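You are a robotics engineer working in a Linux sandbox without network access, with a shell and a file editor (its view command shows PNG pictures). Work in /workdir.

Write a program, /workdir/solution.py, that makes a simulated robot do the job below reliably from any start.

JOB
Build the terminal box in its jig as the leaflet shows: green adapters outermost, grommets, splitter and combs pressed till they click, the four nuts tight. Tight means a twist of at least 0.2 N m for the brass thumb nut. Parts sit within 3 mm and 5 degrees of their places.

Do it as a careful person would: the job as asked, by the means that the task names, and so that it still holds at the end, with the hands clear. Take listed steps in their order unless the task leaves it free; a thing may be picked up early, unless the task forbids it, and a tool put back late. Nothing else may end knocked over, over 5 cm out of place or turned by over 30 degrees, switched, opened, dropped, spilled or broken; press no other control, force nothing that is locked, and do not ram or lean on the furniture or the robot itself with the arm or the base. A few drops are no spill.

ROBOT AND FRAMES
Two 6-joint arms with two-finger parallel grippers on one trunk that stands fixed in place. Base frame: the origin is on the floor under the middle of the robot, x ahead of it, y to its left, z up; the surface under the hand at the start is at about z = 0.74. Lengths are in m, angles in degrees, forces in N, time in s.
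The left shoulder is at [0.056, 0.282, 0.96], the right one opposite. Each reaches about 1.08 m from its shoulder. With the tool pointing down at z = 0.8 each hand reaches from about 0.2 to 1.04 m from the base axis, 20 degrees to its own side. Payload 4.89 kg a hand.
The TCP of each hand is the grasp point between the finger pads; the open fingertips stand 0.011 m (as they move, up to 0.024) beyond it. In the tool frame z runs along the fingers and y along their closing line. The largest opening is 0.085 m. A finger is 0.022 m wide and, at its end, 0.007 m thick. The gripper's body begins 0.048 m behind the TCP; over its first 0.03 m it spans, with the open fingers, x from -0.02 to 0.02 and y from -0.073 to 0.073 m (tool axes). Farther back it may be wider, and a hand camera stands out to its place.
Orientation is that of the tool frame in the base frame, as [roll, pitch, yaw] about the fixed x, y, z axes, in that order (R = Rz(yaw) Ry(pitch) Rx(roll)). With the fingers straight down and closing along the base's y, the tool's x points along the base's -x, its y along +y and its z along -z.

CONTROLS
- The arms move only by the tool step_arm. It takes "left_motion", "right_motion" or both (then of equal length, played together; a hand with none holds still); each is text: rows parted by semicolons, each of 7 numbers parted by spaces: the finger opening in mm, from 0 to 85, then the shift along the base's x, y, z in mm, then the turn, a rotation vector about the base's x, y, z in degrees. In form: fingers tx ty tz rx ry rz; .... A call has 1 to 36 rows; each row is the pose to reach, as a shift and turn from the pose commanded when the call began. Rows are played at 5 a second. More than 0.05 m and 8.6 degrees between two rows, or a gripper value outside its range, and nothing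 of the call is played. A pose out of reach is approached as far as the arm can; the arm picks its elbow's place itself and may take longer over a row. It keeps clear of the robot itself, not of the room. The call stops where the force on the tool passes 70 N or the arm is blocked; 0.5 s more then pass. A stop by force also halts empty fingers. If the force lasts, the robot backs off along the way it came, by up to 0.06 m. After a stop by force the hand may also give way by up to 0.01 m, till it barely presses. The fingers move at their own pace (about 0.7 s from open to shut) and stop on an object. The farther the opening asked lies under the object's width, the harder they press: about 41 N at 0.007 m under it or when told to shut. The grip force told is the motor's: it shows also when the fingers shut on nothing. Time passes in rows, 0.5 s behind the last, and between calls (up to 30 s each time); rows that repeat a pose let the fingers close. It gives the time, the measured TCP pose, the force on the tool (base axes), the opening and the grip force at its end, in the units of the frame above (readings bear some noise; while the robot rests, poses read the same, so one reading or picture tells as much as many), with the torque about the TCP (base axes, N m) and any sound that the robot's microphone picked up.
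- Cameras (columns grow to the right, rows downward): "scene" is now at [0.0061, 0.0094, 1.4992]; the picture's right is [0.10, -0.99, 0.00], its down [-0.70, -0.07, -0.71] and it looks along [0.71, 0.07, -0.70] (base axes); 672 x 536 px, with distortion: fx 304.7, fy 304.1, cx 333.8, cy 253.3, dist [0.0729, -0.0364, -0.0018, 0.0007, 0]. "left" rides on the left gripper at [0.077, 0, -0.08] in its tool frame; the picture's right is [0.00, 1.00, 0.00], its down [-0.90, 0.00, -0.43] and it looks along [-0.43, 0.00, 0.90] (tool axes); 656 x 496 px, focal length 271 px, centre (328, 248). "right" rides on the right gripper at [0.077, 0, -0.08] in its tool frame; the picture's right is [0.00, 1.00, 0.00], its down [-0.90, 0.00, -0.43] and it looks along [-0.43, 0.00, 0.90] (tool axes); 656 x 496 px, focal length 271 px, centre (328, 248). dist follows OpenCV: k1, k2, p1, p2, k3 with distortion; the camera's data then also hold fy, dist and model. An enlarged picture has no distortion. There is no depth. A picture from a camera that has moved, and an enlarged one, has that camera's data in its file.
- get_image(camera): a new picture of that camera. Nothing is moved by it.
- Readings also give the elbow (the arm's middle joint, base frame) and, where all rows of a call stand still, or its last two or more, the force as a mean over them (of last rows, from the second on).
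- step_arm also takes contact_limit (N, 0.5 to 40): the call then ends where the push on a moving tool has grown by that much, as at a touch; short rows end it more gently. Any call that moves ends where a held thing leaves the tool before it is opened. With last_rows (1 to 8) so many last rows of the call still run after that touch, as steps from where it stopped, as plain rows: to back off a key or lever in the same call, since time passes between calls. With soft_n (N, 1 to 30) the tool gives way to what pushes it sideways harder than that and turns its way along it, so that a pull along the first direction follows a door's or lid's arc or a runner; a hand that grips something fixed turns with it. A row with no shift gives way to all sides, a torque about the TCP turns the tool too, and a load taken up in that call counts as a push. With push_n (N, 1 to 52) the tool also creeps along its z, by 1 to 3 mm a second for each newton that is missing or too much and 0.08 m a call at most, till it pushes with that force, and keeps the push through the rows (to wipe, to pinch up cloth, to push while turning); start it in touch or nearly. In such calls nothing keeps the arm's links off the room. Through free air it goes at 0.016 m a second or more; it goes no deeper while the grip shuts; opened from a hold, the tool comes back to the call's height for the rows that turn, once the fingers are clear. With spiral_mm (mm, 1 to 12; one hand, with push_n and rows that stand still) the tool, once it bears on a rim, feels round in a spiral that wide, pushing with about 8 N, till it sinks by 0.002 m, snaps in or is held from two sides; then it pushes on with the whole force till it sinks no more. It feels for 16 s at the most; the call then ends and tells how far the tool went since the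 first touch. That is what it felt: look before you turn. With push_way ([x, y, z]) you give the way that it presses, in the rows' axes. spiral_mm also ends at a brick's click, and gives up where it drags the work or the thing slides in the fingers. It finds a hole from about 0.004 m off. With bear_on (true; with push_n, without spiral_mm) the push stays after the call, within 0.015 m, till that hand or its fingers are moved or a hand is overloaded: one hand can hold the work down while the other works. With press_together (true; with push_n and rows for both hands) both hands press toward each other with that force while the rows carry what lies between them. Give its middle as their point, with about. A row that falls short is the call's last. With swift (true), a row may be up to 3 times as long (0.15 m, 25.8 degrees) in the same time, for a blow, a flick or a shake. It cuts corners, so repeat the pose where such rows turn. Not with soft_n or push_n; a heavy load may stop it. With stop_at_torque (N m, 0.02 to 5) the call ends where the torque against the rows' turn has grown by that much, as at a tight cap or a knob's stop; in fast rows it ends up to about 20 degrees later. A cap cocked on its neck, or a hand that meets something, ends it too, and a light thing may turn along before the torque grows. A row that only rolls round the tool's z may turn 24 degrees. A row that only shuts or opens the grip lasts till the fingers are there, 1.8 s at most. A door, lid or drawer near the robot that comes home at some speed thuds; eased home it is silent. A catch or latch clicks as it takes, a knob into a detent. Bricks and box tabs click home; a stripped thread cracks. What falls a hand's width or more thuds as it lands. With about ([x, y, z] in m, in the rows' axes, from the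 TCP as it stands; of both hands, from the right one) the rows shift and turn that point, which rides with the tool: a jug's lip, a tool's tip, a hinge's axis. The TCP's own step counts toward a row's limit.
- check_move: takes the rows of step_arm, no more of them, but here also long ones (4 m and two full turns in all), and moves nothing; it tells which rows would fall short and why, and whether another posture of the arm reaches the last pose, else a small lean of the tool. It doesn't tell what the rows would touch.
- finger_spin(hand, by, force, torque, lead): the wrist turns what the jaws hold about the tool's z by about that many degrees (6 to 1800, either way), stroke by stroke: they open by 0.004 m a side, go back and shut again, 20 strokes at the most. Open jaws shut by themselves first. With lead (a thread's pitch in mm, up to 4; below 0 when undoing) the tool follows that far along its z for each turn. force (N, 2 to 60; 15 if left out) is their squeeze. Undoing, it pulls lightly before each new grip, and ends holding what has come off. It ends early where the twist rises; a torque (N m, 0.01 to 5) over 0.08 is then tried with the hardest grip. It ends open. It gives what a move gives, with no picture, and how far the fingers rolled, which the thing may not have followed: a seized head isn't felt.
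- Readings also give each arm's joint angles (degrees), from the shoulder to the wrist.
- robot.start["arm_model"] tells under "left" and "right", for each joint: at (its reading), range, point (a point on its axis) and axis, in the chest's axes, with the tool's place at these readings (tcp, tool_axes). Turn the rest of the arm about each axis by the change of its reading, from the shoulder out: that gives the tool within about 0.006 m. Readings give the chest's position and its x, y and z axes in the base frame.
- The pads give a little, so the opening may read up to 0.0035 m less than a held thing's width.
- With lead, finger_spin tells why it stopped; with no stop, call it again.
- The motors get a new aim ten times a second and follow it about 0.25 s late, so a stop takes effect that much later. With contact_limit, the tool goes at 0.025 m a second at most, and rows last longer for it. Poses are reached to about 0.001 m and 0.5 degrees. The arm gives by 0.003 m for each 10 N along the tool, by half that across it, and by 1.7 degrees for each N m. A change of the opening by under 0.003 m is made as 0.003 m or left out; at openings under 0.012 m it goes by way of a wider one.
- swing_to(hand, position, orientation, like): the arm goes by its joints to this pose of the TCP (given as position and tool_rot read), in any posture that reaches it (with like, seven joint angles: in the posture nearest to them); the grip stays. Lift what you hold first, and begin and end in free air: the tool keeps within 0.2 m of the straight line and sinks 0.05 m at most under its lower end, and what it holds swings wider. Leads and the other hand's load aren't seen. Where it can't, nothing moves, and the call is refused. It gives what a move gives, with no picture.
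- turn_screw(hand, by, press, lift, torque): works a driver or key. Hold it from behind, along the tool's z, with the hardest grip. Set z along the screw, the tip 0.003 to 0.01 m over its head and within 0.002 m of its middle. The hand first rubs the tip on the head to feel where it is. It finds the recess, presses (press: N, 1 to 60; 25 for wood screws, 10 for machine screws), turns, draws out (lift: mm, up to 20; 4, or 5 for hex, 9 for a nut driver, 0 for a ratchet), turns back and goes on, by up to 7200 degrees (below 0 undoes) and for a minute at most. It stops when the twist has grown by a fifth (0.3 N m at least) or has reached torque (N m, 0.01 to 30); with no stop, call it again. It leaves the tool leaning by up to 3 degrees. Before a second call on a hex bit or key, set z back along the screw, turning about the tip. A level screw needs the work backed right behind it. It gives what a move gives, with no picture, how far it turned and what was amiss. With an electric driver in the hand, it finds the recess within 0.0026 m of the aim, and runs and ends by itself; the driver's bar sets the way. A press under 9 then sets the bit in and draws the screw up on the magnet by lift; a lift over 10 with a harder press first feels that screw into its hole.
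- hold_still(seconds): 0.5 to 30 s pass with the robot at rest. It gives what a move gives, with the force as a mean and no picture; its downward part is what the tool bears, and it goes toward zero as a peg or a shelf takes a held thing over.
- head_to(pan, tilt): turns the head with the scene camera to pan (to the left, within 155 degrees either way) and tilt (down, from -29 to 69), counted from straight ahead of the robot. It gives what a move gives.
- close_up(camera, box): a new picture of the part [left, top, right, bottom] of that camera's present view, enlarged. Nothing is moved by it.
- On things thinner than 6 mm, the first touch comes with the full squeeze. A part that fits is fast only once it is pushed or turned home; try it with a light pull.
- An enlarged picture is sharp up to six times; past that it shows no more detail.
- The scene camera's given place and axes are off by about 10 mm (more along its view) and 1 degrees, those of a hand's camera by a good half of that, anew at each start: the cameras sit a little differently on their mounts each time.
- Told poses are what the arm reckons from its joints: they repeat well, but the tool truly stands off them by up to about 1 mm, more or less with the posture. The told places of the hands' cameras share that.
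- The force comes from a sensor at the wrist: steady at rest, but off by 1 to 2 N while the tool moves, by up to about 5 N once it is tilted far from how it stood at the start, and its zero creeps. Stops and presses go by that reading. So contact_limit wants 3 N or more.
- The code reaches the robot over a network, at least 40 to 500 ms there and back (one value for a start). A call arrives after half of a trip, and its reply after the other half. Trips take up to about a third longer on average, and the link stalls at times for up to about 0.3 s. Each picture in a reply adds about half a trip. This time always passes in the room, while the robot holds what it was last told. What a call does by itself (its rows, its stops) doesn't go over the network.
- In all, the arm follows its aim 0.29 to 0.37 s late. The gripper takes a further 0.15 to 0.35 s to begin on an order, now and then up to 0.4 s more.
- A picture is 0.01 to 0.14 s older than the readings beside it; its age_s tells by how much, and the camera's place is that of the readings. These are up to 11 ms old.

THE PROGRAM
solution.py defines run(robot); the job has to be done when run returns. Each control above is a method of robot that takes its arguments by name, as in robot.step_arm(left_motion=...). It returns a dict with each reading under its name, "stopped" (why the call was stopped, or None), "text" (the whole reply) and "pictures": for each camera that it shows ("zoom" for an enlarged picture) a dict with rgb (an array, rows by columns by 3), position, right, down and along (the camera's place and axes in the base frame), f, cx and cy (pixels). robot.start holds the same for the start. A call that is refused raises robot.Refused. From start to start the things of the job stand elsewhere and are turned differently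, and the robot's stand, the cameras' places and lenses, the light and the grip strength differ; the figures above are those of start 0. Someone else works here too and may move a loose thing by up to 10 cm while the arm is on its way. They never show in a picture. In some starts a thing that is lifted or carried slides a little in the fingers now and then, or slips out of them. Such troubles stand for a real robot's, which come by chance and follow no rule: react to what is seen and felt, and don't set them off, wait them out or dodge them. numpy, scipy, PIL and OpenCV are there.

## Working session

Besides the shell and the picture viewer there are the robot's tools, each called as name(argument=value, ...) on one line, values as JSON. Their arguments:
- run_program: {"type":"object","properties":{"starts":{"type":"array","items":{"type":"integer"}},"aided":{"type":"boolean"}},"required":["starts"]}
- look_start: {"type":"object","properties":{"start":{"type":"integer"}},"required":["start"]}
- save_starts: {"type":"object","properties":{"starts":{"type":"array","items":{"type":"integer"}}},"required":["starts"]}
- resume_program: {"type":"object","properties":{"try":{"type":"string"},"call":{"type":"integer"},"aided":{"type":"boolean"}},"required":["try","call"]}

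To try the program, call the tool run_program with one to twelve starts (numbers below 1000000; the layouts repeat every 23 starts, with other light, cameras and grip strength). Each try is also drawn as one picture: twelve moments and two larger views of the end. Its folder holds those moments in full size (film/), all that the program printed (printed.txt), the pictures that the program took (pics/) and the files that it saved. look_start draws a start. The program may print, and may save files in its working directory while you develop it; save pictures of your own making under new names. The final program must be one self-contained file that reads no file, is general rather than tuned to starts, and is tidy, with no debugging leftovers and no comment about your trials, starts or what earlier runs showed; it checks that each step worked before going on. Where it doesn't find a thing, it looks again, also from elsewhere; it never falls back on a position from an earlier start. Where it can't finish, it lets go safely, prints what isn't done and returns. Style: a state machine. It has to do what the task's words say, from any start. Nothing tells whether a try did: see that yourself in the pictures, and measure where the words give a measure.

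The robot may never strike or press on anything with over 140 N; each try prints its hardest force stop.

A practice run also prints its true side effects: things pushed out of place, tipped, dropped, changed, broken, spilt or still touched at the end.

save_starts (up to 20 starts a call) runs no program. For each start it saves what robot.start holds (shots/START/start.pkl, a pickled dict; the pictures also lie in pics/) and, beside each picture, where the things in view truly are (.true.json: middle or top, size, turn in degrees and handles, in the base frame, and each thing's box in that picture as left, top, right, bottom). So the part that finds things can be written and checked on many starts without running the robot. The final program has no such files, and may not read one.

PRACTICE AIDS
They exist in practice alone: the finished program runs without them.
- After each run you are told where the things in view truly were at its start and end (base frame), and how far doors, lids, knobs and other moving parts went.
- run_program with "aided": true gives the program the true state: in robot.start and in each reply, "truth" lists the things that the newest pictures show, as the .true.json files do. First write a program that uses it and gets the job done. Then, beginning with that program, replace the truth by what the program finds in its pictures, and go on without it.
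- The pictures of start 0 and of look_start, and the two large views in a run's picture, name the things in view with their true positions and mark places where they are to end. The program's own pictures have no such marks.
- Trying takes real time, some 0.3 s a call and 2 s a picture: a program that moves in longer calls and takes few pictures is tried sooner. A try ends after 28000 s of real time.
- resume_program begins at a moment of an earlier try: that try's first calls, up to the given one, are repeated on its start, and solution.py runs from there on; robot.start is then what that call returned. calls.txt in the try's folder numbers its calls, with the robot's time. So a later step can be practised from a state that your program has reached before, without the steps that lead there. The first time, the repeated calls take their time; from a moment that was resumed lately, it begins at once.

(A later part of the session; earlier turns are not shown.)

View /workdir/v/a.png

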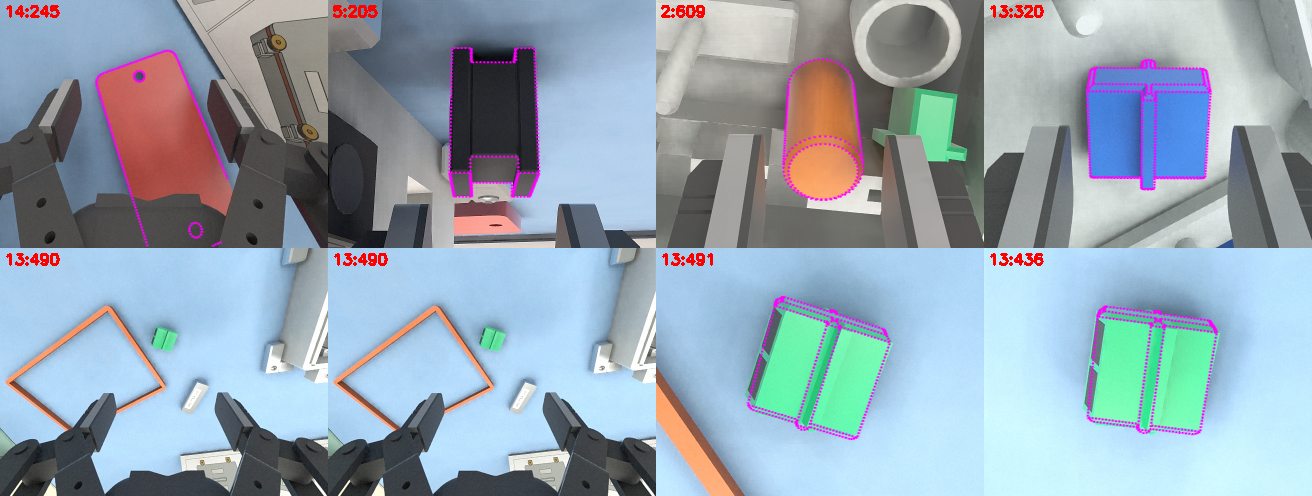

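```bash
cd /workdir && wc -l src/*.py && cat src/50_job.py
```

```text
   12 src/00_head.py
  179 src/10_geometry.py
   96 src/15_models.py
   87 src/17_kinds.py
  115 src/20_vision.py
  191 src/25_finding.py
  216 src/30_arm.py
  258 src/40_bench.py
  127 src/45_measuring.py
  129 src/47_fallen.py
  380 src/50_job.py
 1790 total


# ---------------------------------------------------------------------------------------------------------------------
# The job, as a state machine
# ---------------------------------------------------------------------------------------------------------------------

State = enum.Enum("State", "SURVEY CALIBRATE NEXT SEARCH AIM PICK STAGE INSERT PRESS THREAD CHECK TIGHTEN "
                           "RECOVER RETRACE LOCATE LEAVE END")
EFFORT = {State.AIM: 1, State.TIGHTEN: 1, State.RECOVER: 1, State.LOCATE: 2, State.SEARCH: 4}
PATIENCE = 30
SURE = 0.35
TORQUE = 0.3
SLACK = {None: 0.0015, "press": 0.0026, "thread": 0.0075}
FINISH = {None: State.CHECK, "press": State.PRESS, "thread": State.THREAD}
SURVEY_VIEWS = [("left", 0.79, 0.45), ("right", 0.79, -0.1), ("left", 0.79, 0.15), ("right", 0.75, -0.3), ("left", 0.72, 0.65)]


class Job:
    """Each state is a method that does one thing, checks it, and names the next state.

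    views are pictures of the table from times when all was in order; astray is where a part was last that is now
    neither held, nor known to lie somewhere, nor checked in its seat.
    """

    def __init__(self, robot):
        self.link, self.bench = Link(robot), Bench()
        self.left, self.right = self.arms = [Arm(self.link, side) for side in ("left", "right")]
        self.arm, self.housings, self.views, self.effort = self.left, {}, [], 0
        self.steps, self.slack = list(STEPS), [step for step in STEPS if step.finish == "thread"]
        self.plan = self.thing = self.close_ups = self.seat = self.astray = None

    @property
    def step(self):
        return self.steps[0]

    @property
    def kinds(self):
        return list(dict.fromkeys(step.kind for step in self.steps))

    @property
    def missing(self):
        return self.bench.count(self.step.kind) < sum(step.kind is self.step.kind for step in self.steps)

    def run(self):
        state = State.SURVEY
        while state is not State.END:
            if state in EFFORT:
                self.effort += EFFORT[state]
                state = state if self.effort <= PATIENCE else State.LEAVE
            try:
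                state = getattr(self, state.name.lower())()
            except Mishap as mishap:
                print(f"{state.name}: {mishap}")
                state = State.END if state is State.LEAVE else State.RECOVER

    def use(self, arm):
        """Sends the other arm out of the way."""
        if arm is not self.arm:
            self.go(self.arm.home)
        self.arm, self.bench.housing = arm, self.housings.get(arm, self.bench.housing)
        return arm

    def preferred(self):
        return sorted(self.arms, key=lambda arm: arm is not self.arm)

    def go(self, goal, opening=None):
        if goal is None:
            raise Mishap(f"the {self.arm.side} arm can't reach there")
        self.arm.asked = opening or self.arm.asked
        self.arm.travel(goal, self.bench.leaflet)

    def circle(self, point, distance, roll):
        """Takes the camera to one side of the point after another, beginning with the wrist at this roll."""
        for turned in [roll] + sorted((-115, 0, 115), key=lambda other: abs(other - roll))[1:]:
            self.go(self.arm.viewpoint(point, distance, turned), 85)
            yield

    def is_seated(self, pose, height):
        """Whether the step's part, at this pose, is in line with its seat and no more than the height over it."""
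        kind, seat = self.step.kind, self.bench.housing @ self.step.seat
        x, y, z = carry(pose, kind.shape.middle) - carry(seat, kind.shape.middle)
        return kind.apart(pose, seat) < 5 and math.hypot(x, y) < 0.0025 and -0.004 < z < height

    def survey(self):
        """Looks over the table for the housing."""
        best, self.views = (0.0, None), []
        for number, (side, x, y) in enumerate(SURVEY_VIEWS):
            arm = self.use(getattr(self, side))
            self.go(tool_pose([x, y, 1.16 - 0.01 * (self.effort % 5)]), 85)
            picture = arm.look()
            arm.table_colour = table_colour(picture)
            self.views.append((arm, picture))
            best = max(best, spot_housing(arm, picture), key=lambda one: one[0])
            if number and best[0] > 0.3:
                self.bench.housing, self.housings = best[1], {}
                return State.CALIBRATE
        self.effort += EFFORT[State.SEARCH]
        raise Mishap("the housing wasn't found")

    def calibrate(self):
        """Measures each hand's camera against the housing, and lists what lies on the table."""
        for arm in (self.right, self.left):
            self.use(arm)
            pictures = []
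            for roll in (0, 95, -95):
                self.go(arm.viewpoint(self.bench.housing[:3, 3], 0.25 + 0.015 * (self.effort % 3), roll))
                pictures.append(arm.look())
            mount, housing, sure = fit_mount(pictures, self.bench.housing)
            if not sure and self.effort < 3:
                raise Mishap(f"the {arm.side} camera's place is in doubt")
            arm.mount, self.bench.housing, self.housings[arm] = mount, housing, housing
            self.views += [(arm, picture) for picture in pictures]
        self.bench.find_leaflet(self.views)
        for arm, picture in self.views:
            self.bench.notice(arm, picture, self.kinds)
        return State.NEXT

    def next(self):
        """Chooses a part for the leaflet's next step: first of all one that lies where it may be in the way."""
        if not self.steps:
            return State.TIGHTEN if self.slack else State.LEAVE
        things = [thing for thing in self.bench.loose if thing.kind is self.step.kind]
        for self.thing in sorted(things, key=lambda one: (not one.propped, one.score < 0.6, not one.upright,
                                                          np.linalg.norm(one.middle - self.arm.tool[:3, 3]))):
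            self.plan = self.bench.plan(self.arms, self.thing, self.step)
            if self.plan:
                return State.AIM
        return State.SEARCH

    def notice_all(self):
        """Takes a picture, and looks in it also for parts of the kind needed that touch other things."""
        picture = self.arm.look()
        self.bench.notice(self.arm, picture, self.kinds, any_rest=True)
        self.bench.notice(self.arm, picture, [self.step.kind], any_rest=True, masked=self.bench.loose)

    def search(self):
        """Looks over the table till all parts of the kind that is needed have shown."""
        for side, x, y in SURVEY_VIEWS:
            self.use(getattr(self, side))
            self.go(tool_pose([x, y, 1.1]), 85)
            self.notice_all()
            if not self.missing:
                return State.NEXT
        return State.NEXT if self.astray is None else State.LOCATE

    def aim(self):
        """Measures the thing from above, from more sides if its pose is in doubt, and plans again from what that shows."""
        arm, bench, thing, kind = self.use(self.plan.arm), self.bench, self.thing, self.step.kind
        self.close_ups = []
        for _ in self.circle(thing.middle, 0.17 + 0.6 * kind.shape.radius, arm.posture(self.plan.thing.pose @ self.plan.grip).roll):
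            if not self.close_ups and not thing.propped:
                picture, expected = arm.look(), thing.middle
                bench.notice(arm, picture, self.kinds, any_rest=True)
                self.views += [(arm, picture)] * (self.astray is None)
                thing = min((one for one in bench.loose if one.kind is kind), key=lambda one: np.linalg.norm(one.middle - expected), default=None)
                if not thing or np.linalg.norm(thing.middle - expected) > 0.03:
                    return State.NEXT
            self.close_ups.append(arm.look(thing.middle, kind.shape.radius + 0.008))
            pose, support, lead = fit_loose(bench, arm, thing, self.close_ups, likely_poses(thing))
            if support < 0.25 or support > 0.5 and lead > 15 and len(self.close_ups) > thing.propped:
                break
        if support < 0.42:
            bench.loose.remove(thing)
            self.astray = thing.middle
            return State.LOCATE if self.missing else State.NEXT
        self.thing, thing.pose, thing.score, thing.rivals = thing, bench.standing(kind, pose).pose, 1.0, []
        self.plan = bench.plan(self.preferred(), thing, self.step)
        return State.NEXT if not self.plan else State.PICK if self.plan.arm is arm else State.AIM

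    def pick(self):
        """Measures the thing once more from just above it, grips it, and lifts it."""
        plan, arm, thing, shape = self.plan, self.arm, self.thing, self.step.kind.shape
        grasp = plan.thing.pose @ plan.grip
        above = max(0.012, carry(thing.pose, shape.corners)[:, 2].max() + 0.006 - lowest(hand_shape(round(plan.opening)), grasp))
        self.go(backed(grasp, above), plan.opening)
        near = arm.look(thing.middle, shape.radius + 0.008)
        pose, support, _ = fit_loose(self.bench, arm, thing, self.close_ups + [near], [thing.pose])
        if support < SURE:
            raise Mishap(f"the {thing.kind.name} isn't where it was")
        grasp, thing.pose = pose @ inverse(thing.pose) @ grasp, pose
        arm.move(backed(grasp, above))
        if arm.lower(backed(grasp, 0.0005), 6) > 0.002:
            raise Mishap(f"the fingers met something on their way to the {thing.kind.name}")
        arm.move(grasp)
        arm.fingers(plan.width - 8)
        if not plan.width - 3 < arm.opening < plan.width + 2:
            arm.release(plan.opening)
            raise Mishap(f"the {thing.kind.name} isn't between the fingers")
        error = difference(arm.tool, grasp)
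        arm.load = Thing(thing.kind, nudge(-error * [1, 0, 1, 0, 1, 0]) @ inverse(plan.grip))
        self.bench.loose.remove(thing)
        self.link.heard, self.seat, self.astray = "", raised(plan.goal, -thing.kind.above), None
        arm.rise(0.015)
        return State.INSERT if plan.final else State.STAGE

    def stage(self):
        """Sets the part down on the table, feeling for the table's top. One that was bound for its seat goes back."""
        plan, arm = self.plan, self.arm
        place = plan.thing.pose if plan.final else plan.goal
        down = place @ inverse(arm.load.pose)
        self.go(raised(down, 0.02))
        arm.lower(raised(down, -0.001), 4)
        arm.release(plan.opening)
        self.bench.loose.append(self.bench.standing(self.step.kind, place))
        arm.rise()
        return State.NEXT

    def measure_load(self):
        """Finds how the part sits in the fingers now, and tells whether that showed clearly."""
        arm = self.arm
        pose, support = fit_held(self.bench, arm, arm.look(carry(arm.tool, arm.load.middle), arm.load.kind.shape.radius + 0.008))
        arm.load.pose = pose if support > SURE else arm.load.pose
        return support > SURE

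    def insert(self):
        """Measures the held part against the housing, and lowers it into its seat; where it catches, feels round for the way in."""
        plan, arm, step, kind = self.plan, self.arm, self.step, self.step.kind
        depth, slack = step.entry - step.seat[2, 3] - kind.above, SLACK[step.finish]

        def short():
            return carry(arm.tool, arm.load.middle)[2] - carry(goal, kind.shape.middle)[2]

        self.go(raised(plan.goal, depth + 0.012) @ inverse(arm.load.pose))
        goal = fit_housing(self.bench, arm, arm.look()) @ inverse(self.bench.housing) @ plan.goal
        if not self.measure_load():
            raise Mishap(f"the {kind.name} has shifted in the fingers")
        arm.move(raised(goal, depth + 0.004) @ inverse(arm.load.pose))
        arm.lower(goal @ inverse(arm.load.pose), 8)
        if short() > slack:
            self.measure_load()
        if short() > slack:
            arm.push(12, 3, **(dict(spiral_mm=2.5) if short() > depth - 0.003 else {}))
            arm.lower(raised(arm.tool, -max(short(), 0.0)), 8)
        if short() > slack + 0.0005:
            raise Mishap(f"the {kind.name} doesn't go in")
        self.seat, self.astray = raised(goal, -kind.above), goal[:3, 3]
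        arm.release(plan.width + RELEASE)
        return FINISH[step.finish]

    def press(self):
        """Presses on the part with the shut fingers, harder and harder till it clicks."""
        arm, shape = self.arm, self.step.kind.shape
        top = gripping(carry(self.seat, [0, 0, shape.high[2]]), heading(arm.tool @ DOWN) + 90, 0, 0)
        arm.rise(shape.high[2] + 0.005)
        arm.fingers(0)
        arm.move(raised(top, 0.007))
        for force in (20, 35, 52) if arm.lower(top, 5) < 0.005 else ():
            arm.push(force, 2)
            if "snap" in self.link.heard:
                break
        return State.CHECK

    def spin(self, by, **options):
        reply = self.link.call("finger_spin", hand=self.arm.side, by=by, force=20, lead=1, **options)
        self.arm.asked = self.arm.opening
        return reply["fingers rolled"], reply["stopped"]

    def thread(self):
        """Runs the nut down, but not onto the cover: a single tight nut would lever its far side off the studs."""
        self.arm.fingers(self.plan.opening)
        self.arm.move(raised(self.seat @ self.plan.grip, 0.004), stride=0.01)
        left = 1440
        while left > 60:
            rolled, stopped = self.spin(left)
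            left -= rolled
            if stopped or not rolled:
                break
        return State.CHECK

    def check(self):
        """Looks at the part in its seat, from more sides if in doubt. A part that is pressed in must have clicked."""
        arm, step, shape, pictures = self.arm, self.step, self.step.kind.shape, []
        middle, clicked = carry(self.seat, shape.middle), "snap" in self.link.heard
        arm.rise()
        if step.finish == "press" and not clicked:
            return State.LOCATE
        for _ in self.circle((middle + self.bench.housing[:3, 3]) / 2, 0.22, arm.posture(arm.tool).roll):
            pictures.append(arm.look(middle, shape.radius + 0.008))
            pose, support = fit_seated(self.bench, arm, pictures, shape, self.seat)
            if support > 0.45 and (step.finish == "press" or self.is_seated(pose, 0.0045 if step.finish else 0.0028)):
                self.views.append((arm, arm.look()))
                self.bench.built += [(shape, step.seat)] * (step.finish != "thread")
                self.steps, self.effort, self.astray = self.steps[1:], 0, None
                return State.NEXT
        return State.LOCATE

    def tighten(self):
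        """Tightens the next nut. As that shifts the cover, a nut that has turned far is tried again after the others."""
        step = self.slack[0]
        nut = Thing(step.kind, self.bench.housing @ step.seat)
        plan = self.bench.seating(self.preferred(), nut, step)
        if not plan:
            raise Mishap("a nut is out of reach")
        arm = self.use(plan.arm)
        grasp = raised(self.bench.housing @ step.seat @ plan.grip, 0.001)
        self.go(raised(grasp, 0.02), plan.opening)
        if arm.lower(grasp, 6) > 0.002:
            raise Mishap("the fingers met something on their way to a nut")
        rolled, stopped = self.spin(900, torque=TORQUE)
        arm.rise()
        if stopped:
            self.slack = self.slack[1:] + [step] * (rolled > 60 or "torque asked" not in stopped)
        return State.NEXT

    def recover(self):
        """Frees the hand. A part that is still held is put down to be taken afresh; one that is lost is looked for."""
        arm = self.arm
        if arm.load:
            arm.fingers(arm.asked)
            if arm.empty:
                self.astray, arm.load = carry(arm.tool, arm.load.middle), None
        arm.rise()
        if len(self.housings) < len(self.arms):
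            return State.SURVEY
        return State.STAGE if arm.load else State.RETRACE if self.astray is not None and self.missing else State.NEXT

    def retrace(self):
        """Looks whether the lost part lies flat on the table near where it was last."""
        for _ in itertools.islice(self.circle(np.r_[self.astray[:2], TABLE], 0.28, self.arm.posture(self.arm.tool).roll), 2):
            self.notice_all()
            if not self.missing:
                return State.NEXT
        return State.LOCATE

    def earlier_views(self, point):
        """The views that show this point, the newest and nearest first."""
        merits = []
        for age, (arm, picture) in enumerate(reversed(self.views)):
            camera = picture.tool @ arm.mount
            seen = carry(inverse(camera), ring(0.04, 8) @ np.eye(3)[:2] + point)
            hidden = finger_shape(85).hides(arm.mount[:3, 3], carry(arm.mount, seen)) | ~picture.shows(picture.pixels(seen))
            distance = np.linalg.norm(camera[:3, 3] - point)
            merits.append((camera[2, 3] - point[2]) ** 2 / distance ** 3 * (1 - hidden.mean()) ** 2 / (3 + age))
        return [self.views[-1 - age] for age in np.argsort(merits)[::-1]]

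    def locate(self):
        """Finds the lost part wherever and however it lies, from what has changed since an earlier view."""
        bench, kind, near = self.bench, self.step.kind, np.r_[self.astray[:2], TABLE + 0.025]
        for arm, before in self.earlier_views(near)[:2]:
            self.use(arm)
            self.go(before.tool, 85)
            after = arm.look()
            for rim in newcomers(arm, before, after, near)[:2]:
                guesses = list(fallen_poses(bench, kind, after, after.tool @ arm.mount, rim))
                if not guesses:
                    continue
                middle = np.median([carry(guess, kind.shape.middle) for guess in guesses], axis=0)
                sides = self.circle(middle, 0.17 + 0.6 * kind.shape.radius, arm.posture(arm.tool).roll)
                thing = fit_fallen(bench, arm, kind, guesses, [arm.look(middle, kind.shape.radius + 0.02) for _ in sides])
                if thing.score > 0.45 and clearance(kind.shape, thing.pose, bench.obstacles()) > -0.003:
                    return self.take_up(thing)
        return State.SEARCH

    def take_up(self, thing):
        """Goes on with a part that has been found again: from its seat if it has fallen into it, else as a loose thing."""
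        plan, step = self.plan, self.step
        if plan and plan.final and self.is_seated(thing.pose, SLACK[step.finish] + 0.001):
            self.use(plan.arm)
            self.go(raised(self.seat @ plan.grip, 0.03), plan.opening)
            return FINISH[step.finish]
        self.bench.loose.append(Thing(thing.kind, self.bench.standing(thing.kind, thing.pose).pose, propped=thing.propped))
        return State.NEXT

    def leave(self):
        """Tells what isn't done, sets down what is held, and takes the hand away."""
        arm = self.arm
        for step in self.steps:
            print(f"Not done: the {step.kind.name} isn't built in.")
        if self.slack:
            print(f"Not done: {len(self.slack)} of the nuts may not be tight.")
        if arm.load:
            arm.lower(raised(arm.tool, max(TABLE - arm.corners(arm.tool)[:, 2].min(), -0.07)), 4)
            arm.release(arm.opening + 8)
        arm.rise()
        self.go(arm.home)
        return State.END


def run(robot):
    Job(robot).run()
```

```bash
cd /workdir && cat src/47_fallen.py && cat dev/hooks.py && cat build.sh
```

```text
# ---------------------------------------------------------------------------------------------------------------------
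# Finding a part that has fallen and may lie anyhow
# ---------------------------------------------------------------------------------------------------------------------

def newcomers(arm, before, after, near):
    """The outlines, in pixels, of what shows on the table now and didn't from the same place before; the likeliest first."""
    camera, (rows, columns) = after.tool @ arm.mount, np.indices(after.size[::-1])
    points = on_plane(after, camera, np.c_[columns.ravel(), rows.ravel()], TABLE + 0.025).reshape(*rows.shape, 3)
    spots = before.pixels(carry(inverse(before.tool @ arm.mount), points)).astype(np.float32)
    old = cv2.remap(before.smooth, spots, None, cv2.INTER_LINEAR, borderMode=cv2.BORDER_REPLICATE)
    old *= np.median(after.smooth / old, axis=(0, 1))
    change = np.linalg.norm(after.smooth - np.clip(after.smooth, cv2.erode(old, None), cv2.dilate(old, None)), axis=2)
    overview = Overview(after, camera, arm.table_colour, [(finger_shape(round(after.opening)), inverse(arm.mount))])
    mask = grown(grown((change > 14) & (overview.tints > 0) & ~overview.hidden, -1), 1)
    count, labels = cv2.connectedComponents(grown(mask, 4 * overview.per_mm).astype(np.uint8))
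    pieces = [piece for piece in (mask & (labels == label) for label in range(1, count)) if piece.sum() > 50 * overview.per_mm ** 2]
    away = [np.linalg.norm((points[piece] - near)[:, :2], axis=1).min() for piece in pieces]
    order = np.argsort([(0.04 + distance) ** 2 / math.sqrt(piece.sum()) for piece, distance in zip(pieces, away)])
    return [cv2.convexHull(cv2.findNonZero(pieces[k].astype(np.uint8)))[:, 0] for k in order if away[k] < 0.25]


@functools.lru_cache(maxsize=None)
def aspects(shape, count=400, points=48):
    """Directions all round a shape, and for each: edge points that show from there, their tangents, and the edges' length."""
    z, angle = 1 - (2 * np.arange(count) + 1) / count, np.arange(count) * math.pi * (3 - math.sqrt(5))
    directions = np.c_[np.sqrt(1 - z * z) * np.cos(angle), np.sqrt(1 - z * z) * np.sin(angle), z]
    picks, lengths = [], []
    for direction in directions:
        chosen, outer = shape.facing(shape.middle + 0.25 * direction)
        across = np.linalg.norm(np.cross(shape.tangents[chosen], direction), axis=1)
        run = np.cumsum(shape.share[chosen] * across * np.where(outer, 1.0, 0.4))
        picks.append(chosen[np.searchsorted(run, (np.arange(points) + 0.5) / points * run[-1])])
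        lengths.append(run[-1])
    return [np.float32(one) for one in (directions, shape.points[picks] - shape.middle, shape.tangents[picks], lengths)]


class Evidence:
    """A shrunk picture: how near each pixel is to an edge of each direction, its tint, and the depth of what is known."""

    SHRINK, BINS = 3, 8

    def __init__(self, bench, arm, picture, kind):
        self.shape, self.back = kind.shape, np.float32(inverse(picture.tool @ arm.mount))
        self.focal, self.centre = picture.focal / self.SHRINK, (picture.centre + 0.5) / self.SHRINK
        small = cv2.resize(picture.smooth, None, fx=1 / self.SHRINK, fy=1 / self.SHRINK, interpolation=cv2.INTER_AREA)
        dx, dy = cv2.Sobel(small, -1, 1, 0), cv2.Sobel(small, -1, 0, 1)
        edges = cv2.Canny(np.int16(dx), np.int16(dy), 12, 24, L2gradient=True) > 0
        bins = (np.arctan2(2 * (dx * dy).sum(2), (dx * dx - dy * dy).sum(2)) / (2 * math.pi) + 0.5) * self.BINS - 0.5
        self.distances = np.array([cv2.distanceTransform(np.uint8(~edges | (np.abs(wrap(bins - k, self.BINS)) > 0.9)), cv2.DIST_L2, 5)
                                   for k in range(self.BINS)])
        fitting = np.float32([max(kind.tints.get(name, 0), kind.underside.get(name, 0)) for name in TINTS])
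        self.tinted = cv2.resize(fitting[tint_map(picture, arm.table_colour)], edges.shape[::-1], interpolation=cv2.INTER_AREA)
        rows, columns = np.indices((picture.size[1] // 8, picture.size[0] // 8)) * 8 + 3.5
        ends = carry(self.back, on_plane(picture, picture.tool @ arm.mount, np.c_[columns.ravel(), rows.ravel()], TABLE))
        ways = [shape.meets(inverse(pose)[:3, 3], carry(inverse(pose), ends)) for shape, pose in bench.screens(arm, picture, bench.loose)]
        self.depth = cv2.resize(cv2.dilate(np.float32(np.min(ways, 0) * ends[:, 2]).reshape(rows.shape), None), edges.shape[::-1])

    def scorer(self, blur):
        """A function that rates many poses at once, given as turns and middles, forgiving errors of so many pixels."""
        near = np.exp(-(self.distances / blur) ** 2 / 2)
        tinted = cv2.GaussianBlur(cv2.dilate(self.tinted, np.ones((2 * round(blur / 2) + 3,) * 2)), (0, 0), blur / 2)
        worth = np.array([one - 0.7 * cv2.blur(one, (round(6 * blur) + 9,) * 2) - 0.2 - (1 - tinted) for one in near])
        directions, points, tangents, lengths = aspects(self.shape)

        def score(turns, middles):
            turns, middles = (self.back[:3, :3] @ turns).transpose(0, 2, 1), carry(self.back, middles)[:, None]
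            aspect = np.argmin((middles * turns).sum(2) @ directions.T, axis=1)
            x, y, z = (points[aspect] @ turns + middles).transpose(2, 0, 1)
            tx, ty, tz = (tangents[aspect] @ turns).transpose(2, 0, 1)
            bins = np.floor(np.arctan2(ty * z - y * tz, tx * z - x * tz) * (self.BINS / math.pi)).astype(int) % self.BINS
            columns = np.clip(x / z * self.focal + self.centre[0], 0, worth.shape[2] - 1).astype(int)
            rows = np.clip(y / z * self.focal + self.centre[1], 0, worth.shape[1] - 1).astype(int)
            return np.where(z > self.depth[rows, columns] + 0.004, -0.25, worth[bins, rows, columns]).mean(1) * lengths[aspect]
        return score


def flat_poses(kind):
    return np.array([turn("z", yaw) @ rest for rest in kind.rests for yaw in range(0, 360, 3)])


def fallen_poses(bench, arm, kind, pictures, eye, point):
    """The likeliest poses of a part that shows near a point from an eye: many are tried, and the best are bettered by small steps."""
    def rate(turns, middles, blur):
        scorers = [view.scorer(blur) for view in views]
        batches = zip(*(np.array_split(np.float32(many), len(turns) // 2000 + 1) for many in (turns, middles)))
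        return np.concatenate([sum(score(*batch) for score in scorers) for batch in batches])

    def swings(count, angle):
        return Rotation.from_rotvec(chance.normal(0, angle, (count, 3))).as_matrix()

    shape, chance, count = kind.shape, np.random.default_rng(), 100000
    views = [Evidence(bench, arm, picture, kind) for picture in pictures]
    pixel = np.linalg.norm(carry(views[0].back, point)) / views[0].focal
    turns = np.vstack([swings(count, 0.2) @ chance.choice(flat_poses(kind), count)[:, :3, :3], swings(count, 2.0)])
    heights = TABLE + np.abs(turns[:, 2]) @ (shape.high - shape.middle) + chance.uniform(-0.004, 0.055, len(turns))
    middles = eye + (point - eye) * ((heights - eye[2]) / (point - eye)[2])[:, None]
    middles[:, :2] += chance.normal(0, 0.002 + 0.15 * shape.radius, (len(turns), 2))
    scores = rate(turns, middles, 6.0)
    for keep, blur in ((2000, 5.0), (1200, 4.0), (700, 3.0), (400, 2.5), (250, 2.0), (150, 1.5), (100, 1.2), (100, 1.0)):
        best, tries = np.argsort(-scores)[:keep], 30000 // keep
        stride = blur * pixel * 0.6
        turns = swings(keep * tries, stride / shape.radius * 1.3) @ np.repeat(turns[best], tries, 0)
        middles = np.repeat(middles[best], tries, 0) + chance.normal(0, stride, (keep * tries, 3)) * [1, 1, 1.5]
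        scores = rate(turns, middles, blur)
        best = scores.reshape(keep, tries).argmax(1) + tries * np.arange(keep)
        turns, middles, scores = turns[best], middles[best], scores[best]
    for _ in range(6):
        best, pose = np.argmax(scores), np.eye(4)
        pose[:3, :3] = turns[best]
        yield shift(*middles[best]) @ pose @ shift(*-shape.middle)
        scores[(kind.apart(turns, pose) < 8) & (np.linalg.norm(middles - middles[best], axis=1) < 4 * pixel)] = -math.inf


def fit_fallen(bench, arm, kind, guesses, pictures):
    """The thing that the pictures show near one of the guesses or turned over; its score is the share of its edges found."""
    def best_of(poses):
        fits = [(fit(sights(pose), [3, 3, 3, 5, 5, 5], (max(2.0, 30 * shape.radius), 1.5, 1, 0.5)), pose) for pose in poses]
        found, pose = max(fits, key=lambda one: one[0].evidence)
        return moved(shape, pose, found.x), found.support

    shape, sights = kind.shape, sights_of(bench, arm, Thing(kind, guesses[0]), pictures)
    pose, _ = best_of(guesses)
    pose, support = best_of([pose] + [pose @ about(shape.middle, turn(axis, 180)) for axis in "xyz"])
    middle, flat = carry(pose, shape.middle), min(flat_poses(kind), key=lambda one: kind.apart(one, pose))
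    if kind.apart(flat, pose) < 6 and middle[2] < TABLE + carry(flat, shape.middle)[2] + 0.0015:
        return Thing(kind, shift(*middle[:2], TABLE) @ flat, support)
    return Thing(kind, pose, support, propped=True)


# ---- development hooks (not part of the final program) ----
import pickle as _pickle
import time as _time
import traceback as _tb


class _Spy:
    def __init__(self, robot):
        self._r, self.start, self.Refused, self.log, self.n = robot, robot.start, robot.Refused, [], 0
        self.last = robot.start

    def __getattr__(self, name):
        def call(**k):
            r = _injected(self._r, name, k) or getattr(self._r, name)(**k)
            self.n += 1
            if "left_position" in r:
                self.last = r
            e = dict(n=self.n, call=name, args=k, reply={a: b for a, b in r.items() if a != "pictures"},
                     where=[f.name for f in _tb.extract_stack()[:-1]][-6:],
                     state={a: b for a, b in self.last.items() if a.startswith(("left_", "right_"))})
            for c, p in (r.get("pictures") or {}).items():
                e["pic"] = {a: b for a, b in p.items() if a != "rgb"}
            self.log.append(e)
            if "left_position" in r and (r.get("stopped") or name == "finger_spin" or "push_n" in k or "sound" in r["text"] or "heard" in r["text"]):
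                h = k.get("hand") or ("left" if "left_motion" in k else "right")
                extra = [l for l in r["text"].split("\n") if not l.startswith(("left", "right", "chest", "head ", "clock"))]
                note("   ", name, [a for a in k if "motion" not in a], "z %.1f" % (r[h + "_position"][2] * 1000 - 740), "F", r[h + "_force"], "op %.1f" % (r[h + "_opening"] * 1000), " ".join(extra).split("; the commanded")[0].replace("the force on the tool changed by as much as was asked", "touch")[:400])
            return r
        return call


DROPS, GIVE_UP, _armed, _rng = 0.0, False, [], None


def _injected(robot, name, k):
    """Opens the fingers during a carry."""
    key = next((a for a in k if a.endswith("_motion")), None)
    if name != "step_arm" or not _armed or "travel" not in [f.name for f in _tb.extract_stack()]:
        return None
    rows = k[key].split("; ")
    if len(rows) < 4:
        return None
    _armed.clear()
    at = int(_rng.integers(max(len(rows) - 10, 1), len(rows)))
    asked = float(rows[0].split()[0])
    rows = (rows + rows[-1:] * 3)[:at + 3]
    rows[at:] = [" ".join([str(min(asked + 25, 85))] + r.split()[1:]) for r in rows[at:]]
    robot.step_arm(**{key: "; ".join(rows)})
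    r = dict(robot.step_arm(**{key: "; ".join(["%f 0 0 0 0 0 0" % asked] * 3)}))
    r["stopped"] = "the held thing left the tool"
    note("DROPPED")
    return r


_run = run
_spy = None
_notes = []
_trace = open("trace.txt", "w")


def note(*a):
    print("[%d]" % (_spy.n if _spy else 0), *[np.round(v, 2) if isinstance(v, (float, np.ndarray)) else v for v in a], file=_trace, flush=True)


_fit = fit
_loose = []


def fit(sights, spread, reaches=(4, 2, 1, 0.5), start=None):
    r = _fit(sights, spread, reaches, start)
    who = _tb.extract_stack()[-2].name
    stack = [f.name for f in _tb.extract_stack()]
    if "fit_fallen" in stack or "calibrate" in stack and who != "fit_mount":
        return r
    if who == "fit_loose" and "aim" in stack:
        _loose.append((r.evidence, r.support, len(sights)))
    elif who not in ("spot_housing", "<genexpr>", "fit_held"):
        note("    ", who, r.x.round(1), "ev %d" % r.evidence, "sup", r.supports if len(sights) > 1 else "%.2f" % r.support, int(r.seen))
    _notes.append(dict(n=_spy.n, who=who, x=r.x, support=r.support, pts=[(s.picture.n, s.project(r.x).astype(np.float32)) for s in sights]))
    return r


def _told(f, tell):
    def g(*a):
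        t = _time.process_time()
        r = f(*a)
        note("    ", f.__name__ + "=", *tell(r, *a), "cpu %.0f" % (_time.process_time() - t))
        return r
    return g


def _tell_fallen(r, bench, arm, kind, guesses, pictures):
    sights = sights_of(bench, arm, r, pictures)(r.pose)
    for s in sights:
        s.choose(np.zeros(6))
    _notes.append(dict(n=_spy.n, who="fit_fallen", x=0, support=r.score, pose=r.pose, pts=[(s.picture.n, s.project(np.zeros(6)).astype(np.float32)) for s in sights]))
    return "%.2f" % r.score, "propped" if r.propped else "flat", carry(inverse(bench.housing), r.middle).round(3) * 1000, "tilt %d" % tilt(r.pose), "gap %.1f" % (1000 * clearance(kind.shape, r.pose, bench.obstacles()))


fit_fallen = _told(fit_fallen, _tell_fallen)
fit_held = _told(fit_held, lambda r, bench, arm, picture: (difference(r[0] @ inverse(arm.load.pose), np.eye(4)).round(1), "%.2f" % r[1]))
newcomers = _told(newcomers, lambda r, arm, before, after, near: ("ref", before.n, [cv2.boundingRect(one) for one in r]))
_init = Picture.__init__


def _pinit(self, *a):
    _init(self, *a)
    self.n = _spy.n


Picture.__init__ = _pinit


def _wrap(name):
    f = getattr(Job, name)

    def g(self):
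        t = _time.process_time()
        if name not in ("next",):
            note(name.upper(), self.step.kind.name if self.steps else "", self.arm.side, "t=%.0f" % _spy.last.get("clock", 0))
        try:
            _notes.append(dict(n=_spy.n, who="state", name=name, housing=self.bench.housing, mounts=[a.mount for a in self.arms], colours=[a.table_colour for a in self.arms], top=self.bench.top,
                               loose=[(t.kind.name, t.pose, t.score) for t in self.bench.loose], built=[(next(k for k in KINDS if KINDS[k].shape is a), b) for a, b in self.bench.built], leaflet=[l[1] for l in self.bench.leaflet], astray=self.astray,
                               kind=self.steps and self.step.kind.name, left=len(self.steps), held=self.arm.load and self.arm.load.pose))
            if name == "leave" and GIVE_UP and len(self.steps) > 1:
                self.steps, self.effort, self.astray = self.steps[1:], 0, None
                if not self.arm.load:
                    return State.NEXT
            if name == "insert" and self.effort < 8 and _rng.random() < DROPS:
                _armed.append(1)
            return f(self)
        except Mishap as m:
            note("MISHAP", m)
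            raise
        finally:
            p = self.plan
            if _loose:
                note("    sup", *["%d(%d)%s" % (e, 100 * v, "*" * (c - 1)) for e, v, c in sorted({(round(e), round(v, 1)): (e, v, c) for e, v, c in _loose if c == _loose[-1][2]}.values(), reverse=True)[:4]])
                _loose.clear()
            if name in ("next", "aim") and p:
                T = p.thing.pose @ p.grip
                note("    plan", p.arm.side, "final" if p.final else "stage", p.thing.middle[:2] * 1000, "->", p.goal[:2, 3] * 1000, "tilt %d roll %d->%d w %.1f op %.1f" % (tilt(T @ DOWN), p.arm.posture(T).roll, p.arm.posture(p.goal @ p.grip).roll, p.width, p.opening), "cpu %.1f" % (_time.process_time() - t))
            if name == "calibrate":
                note("    things", " ".join("%s%d" % (t.kind.name[:3], t.score * 100) for t in self.bench.loose), self.bench.housing[:3, 3] * 1000, heading(self.bench.housing), [difference(l[1], self.bench.housing) for l in self.bench.leaflet])
    setattr(Job, name, g)


_lower = Arm.lower


def _noted_lower(self, goal, limit):
    r = _lower(self, goal, limit)
    if _tb.extract_stack()[-2].name in ("insert", "press"):
        note("    short %.2f" % (r * 1000), self.reading("force"))
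    return r


Arm.lower = _noted_lower


def SETUP():
    pass


if 'ALLKINDS':
    _all = list(STEPS)
    Job.kinds = property(lambda self: list(dict.fromkeys(s.kind for s in _all if s.kind.name not in {t.kind.name for t in STEPS} - {t.kind.name for t in self.steps})))

for _s in State:
    if hasattr(Job, _s.name.lower()):
        _wrap(_s.name.lower())


def run(robot):
    global _spy, _rng
    _rng = np.random.default_rng(int(sum(robot.start["left_position"]) * 1e4))
    SETUP()
    np.set_printoptions(suppress=True, linewidth=200, precision=2)
    _spy = _Spy(robot)
    try:
        _run(_spy)
    finally:
        _pickle.dump(dict(log=_spy.log, notes=_notes, truth=robot.start.get("truth")), open("log.pkl", "wb"))
print = lambda *a, _p=print, **k: _p(*a, **k) if k or str(a[0]).startswith("Not") else None
#!/bin/bash
# ./build.sh [dev [extra python]]
cd /workdir; cat src/*.py > solution.py
if [ "$1" = dev ]; then cat dev/hooks.py >> solution.py; echo "$2" >> solution.py; fi
python3 -m py_compile solution.py
```

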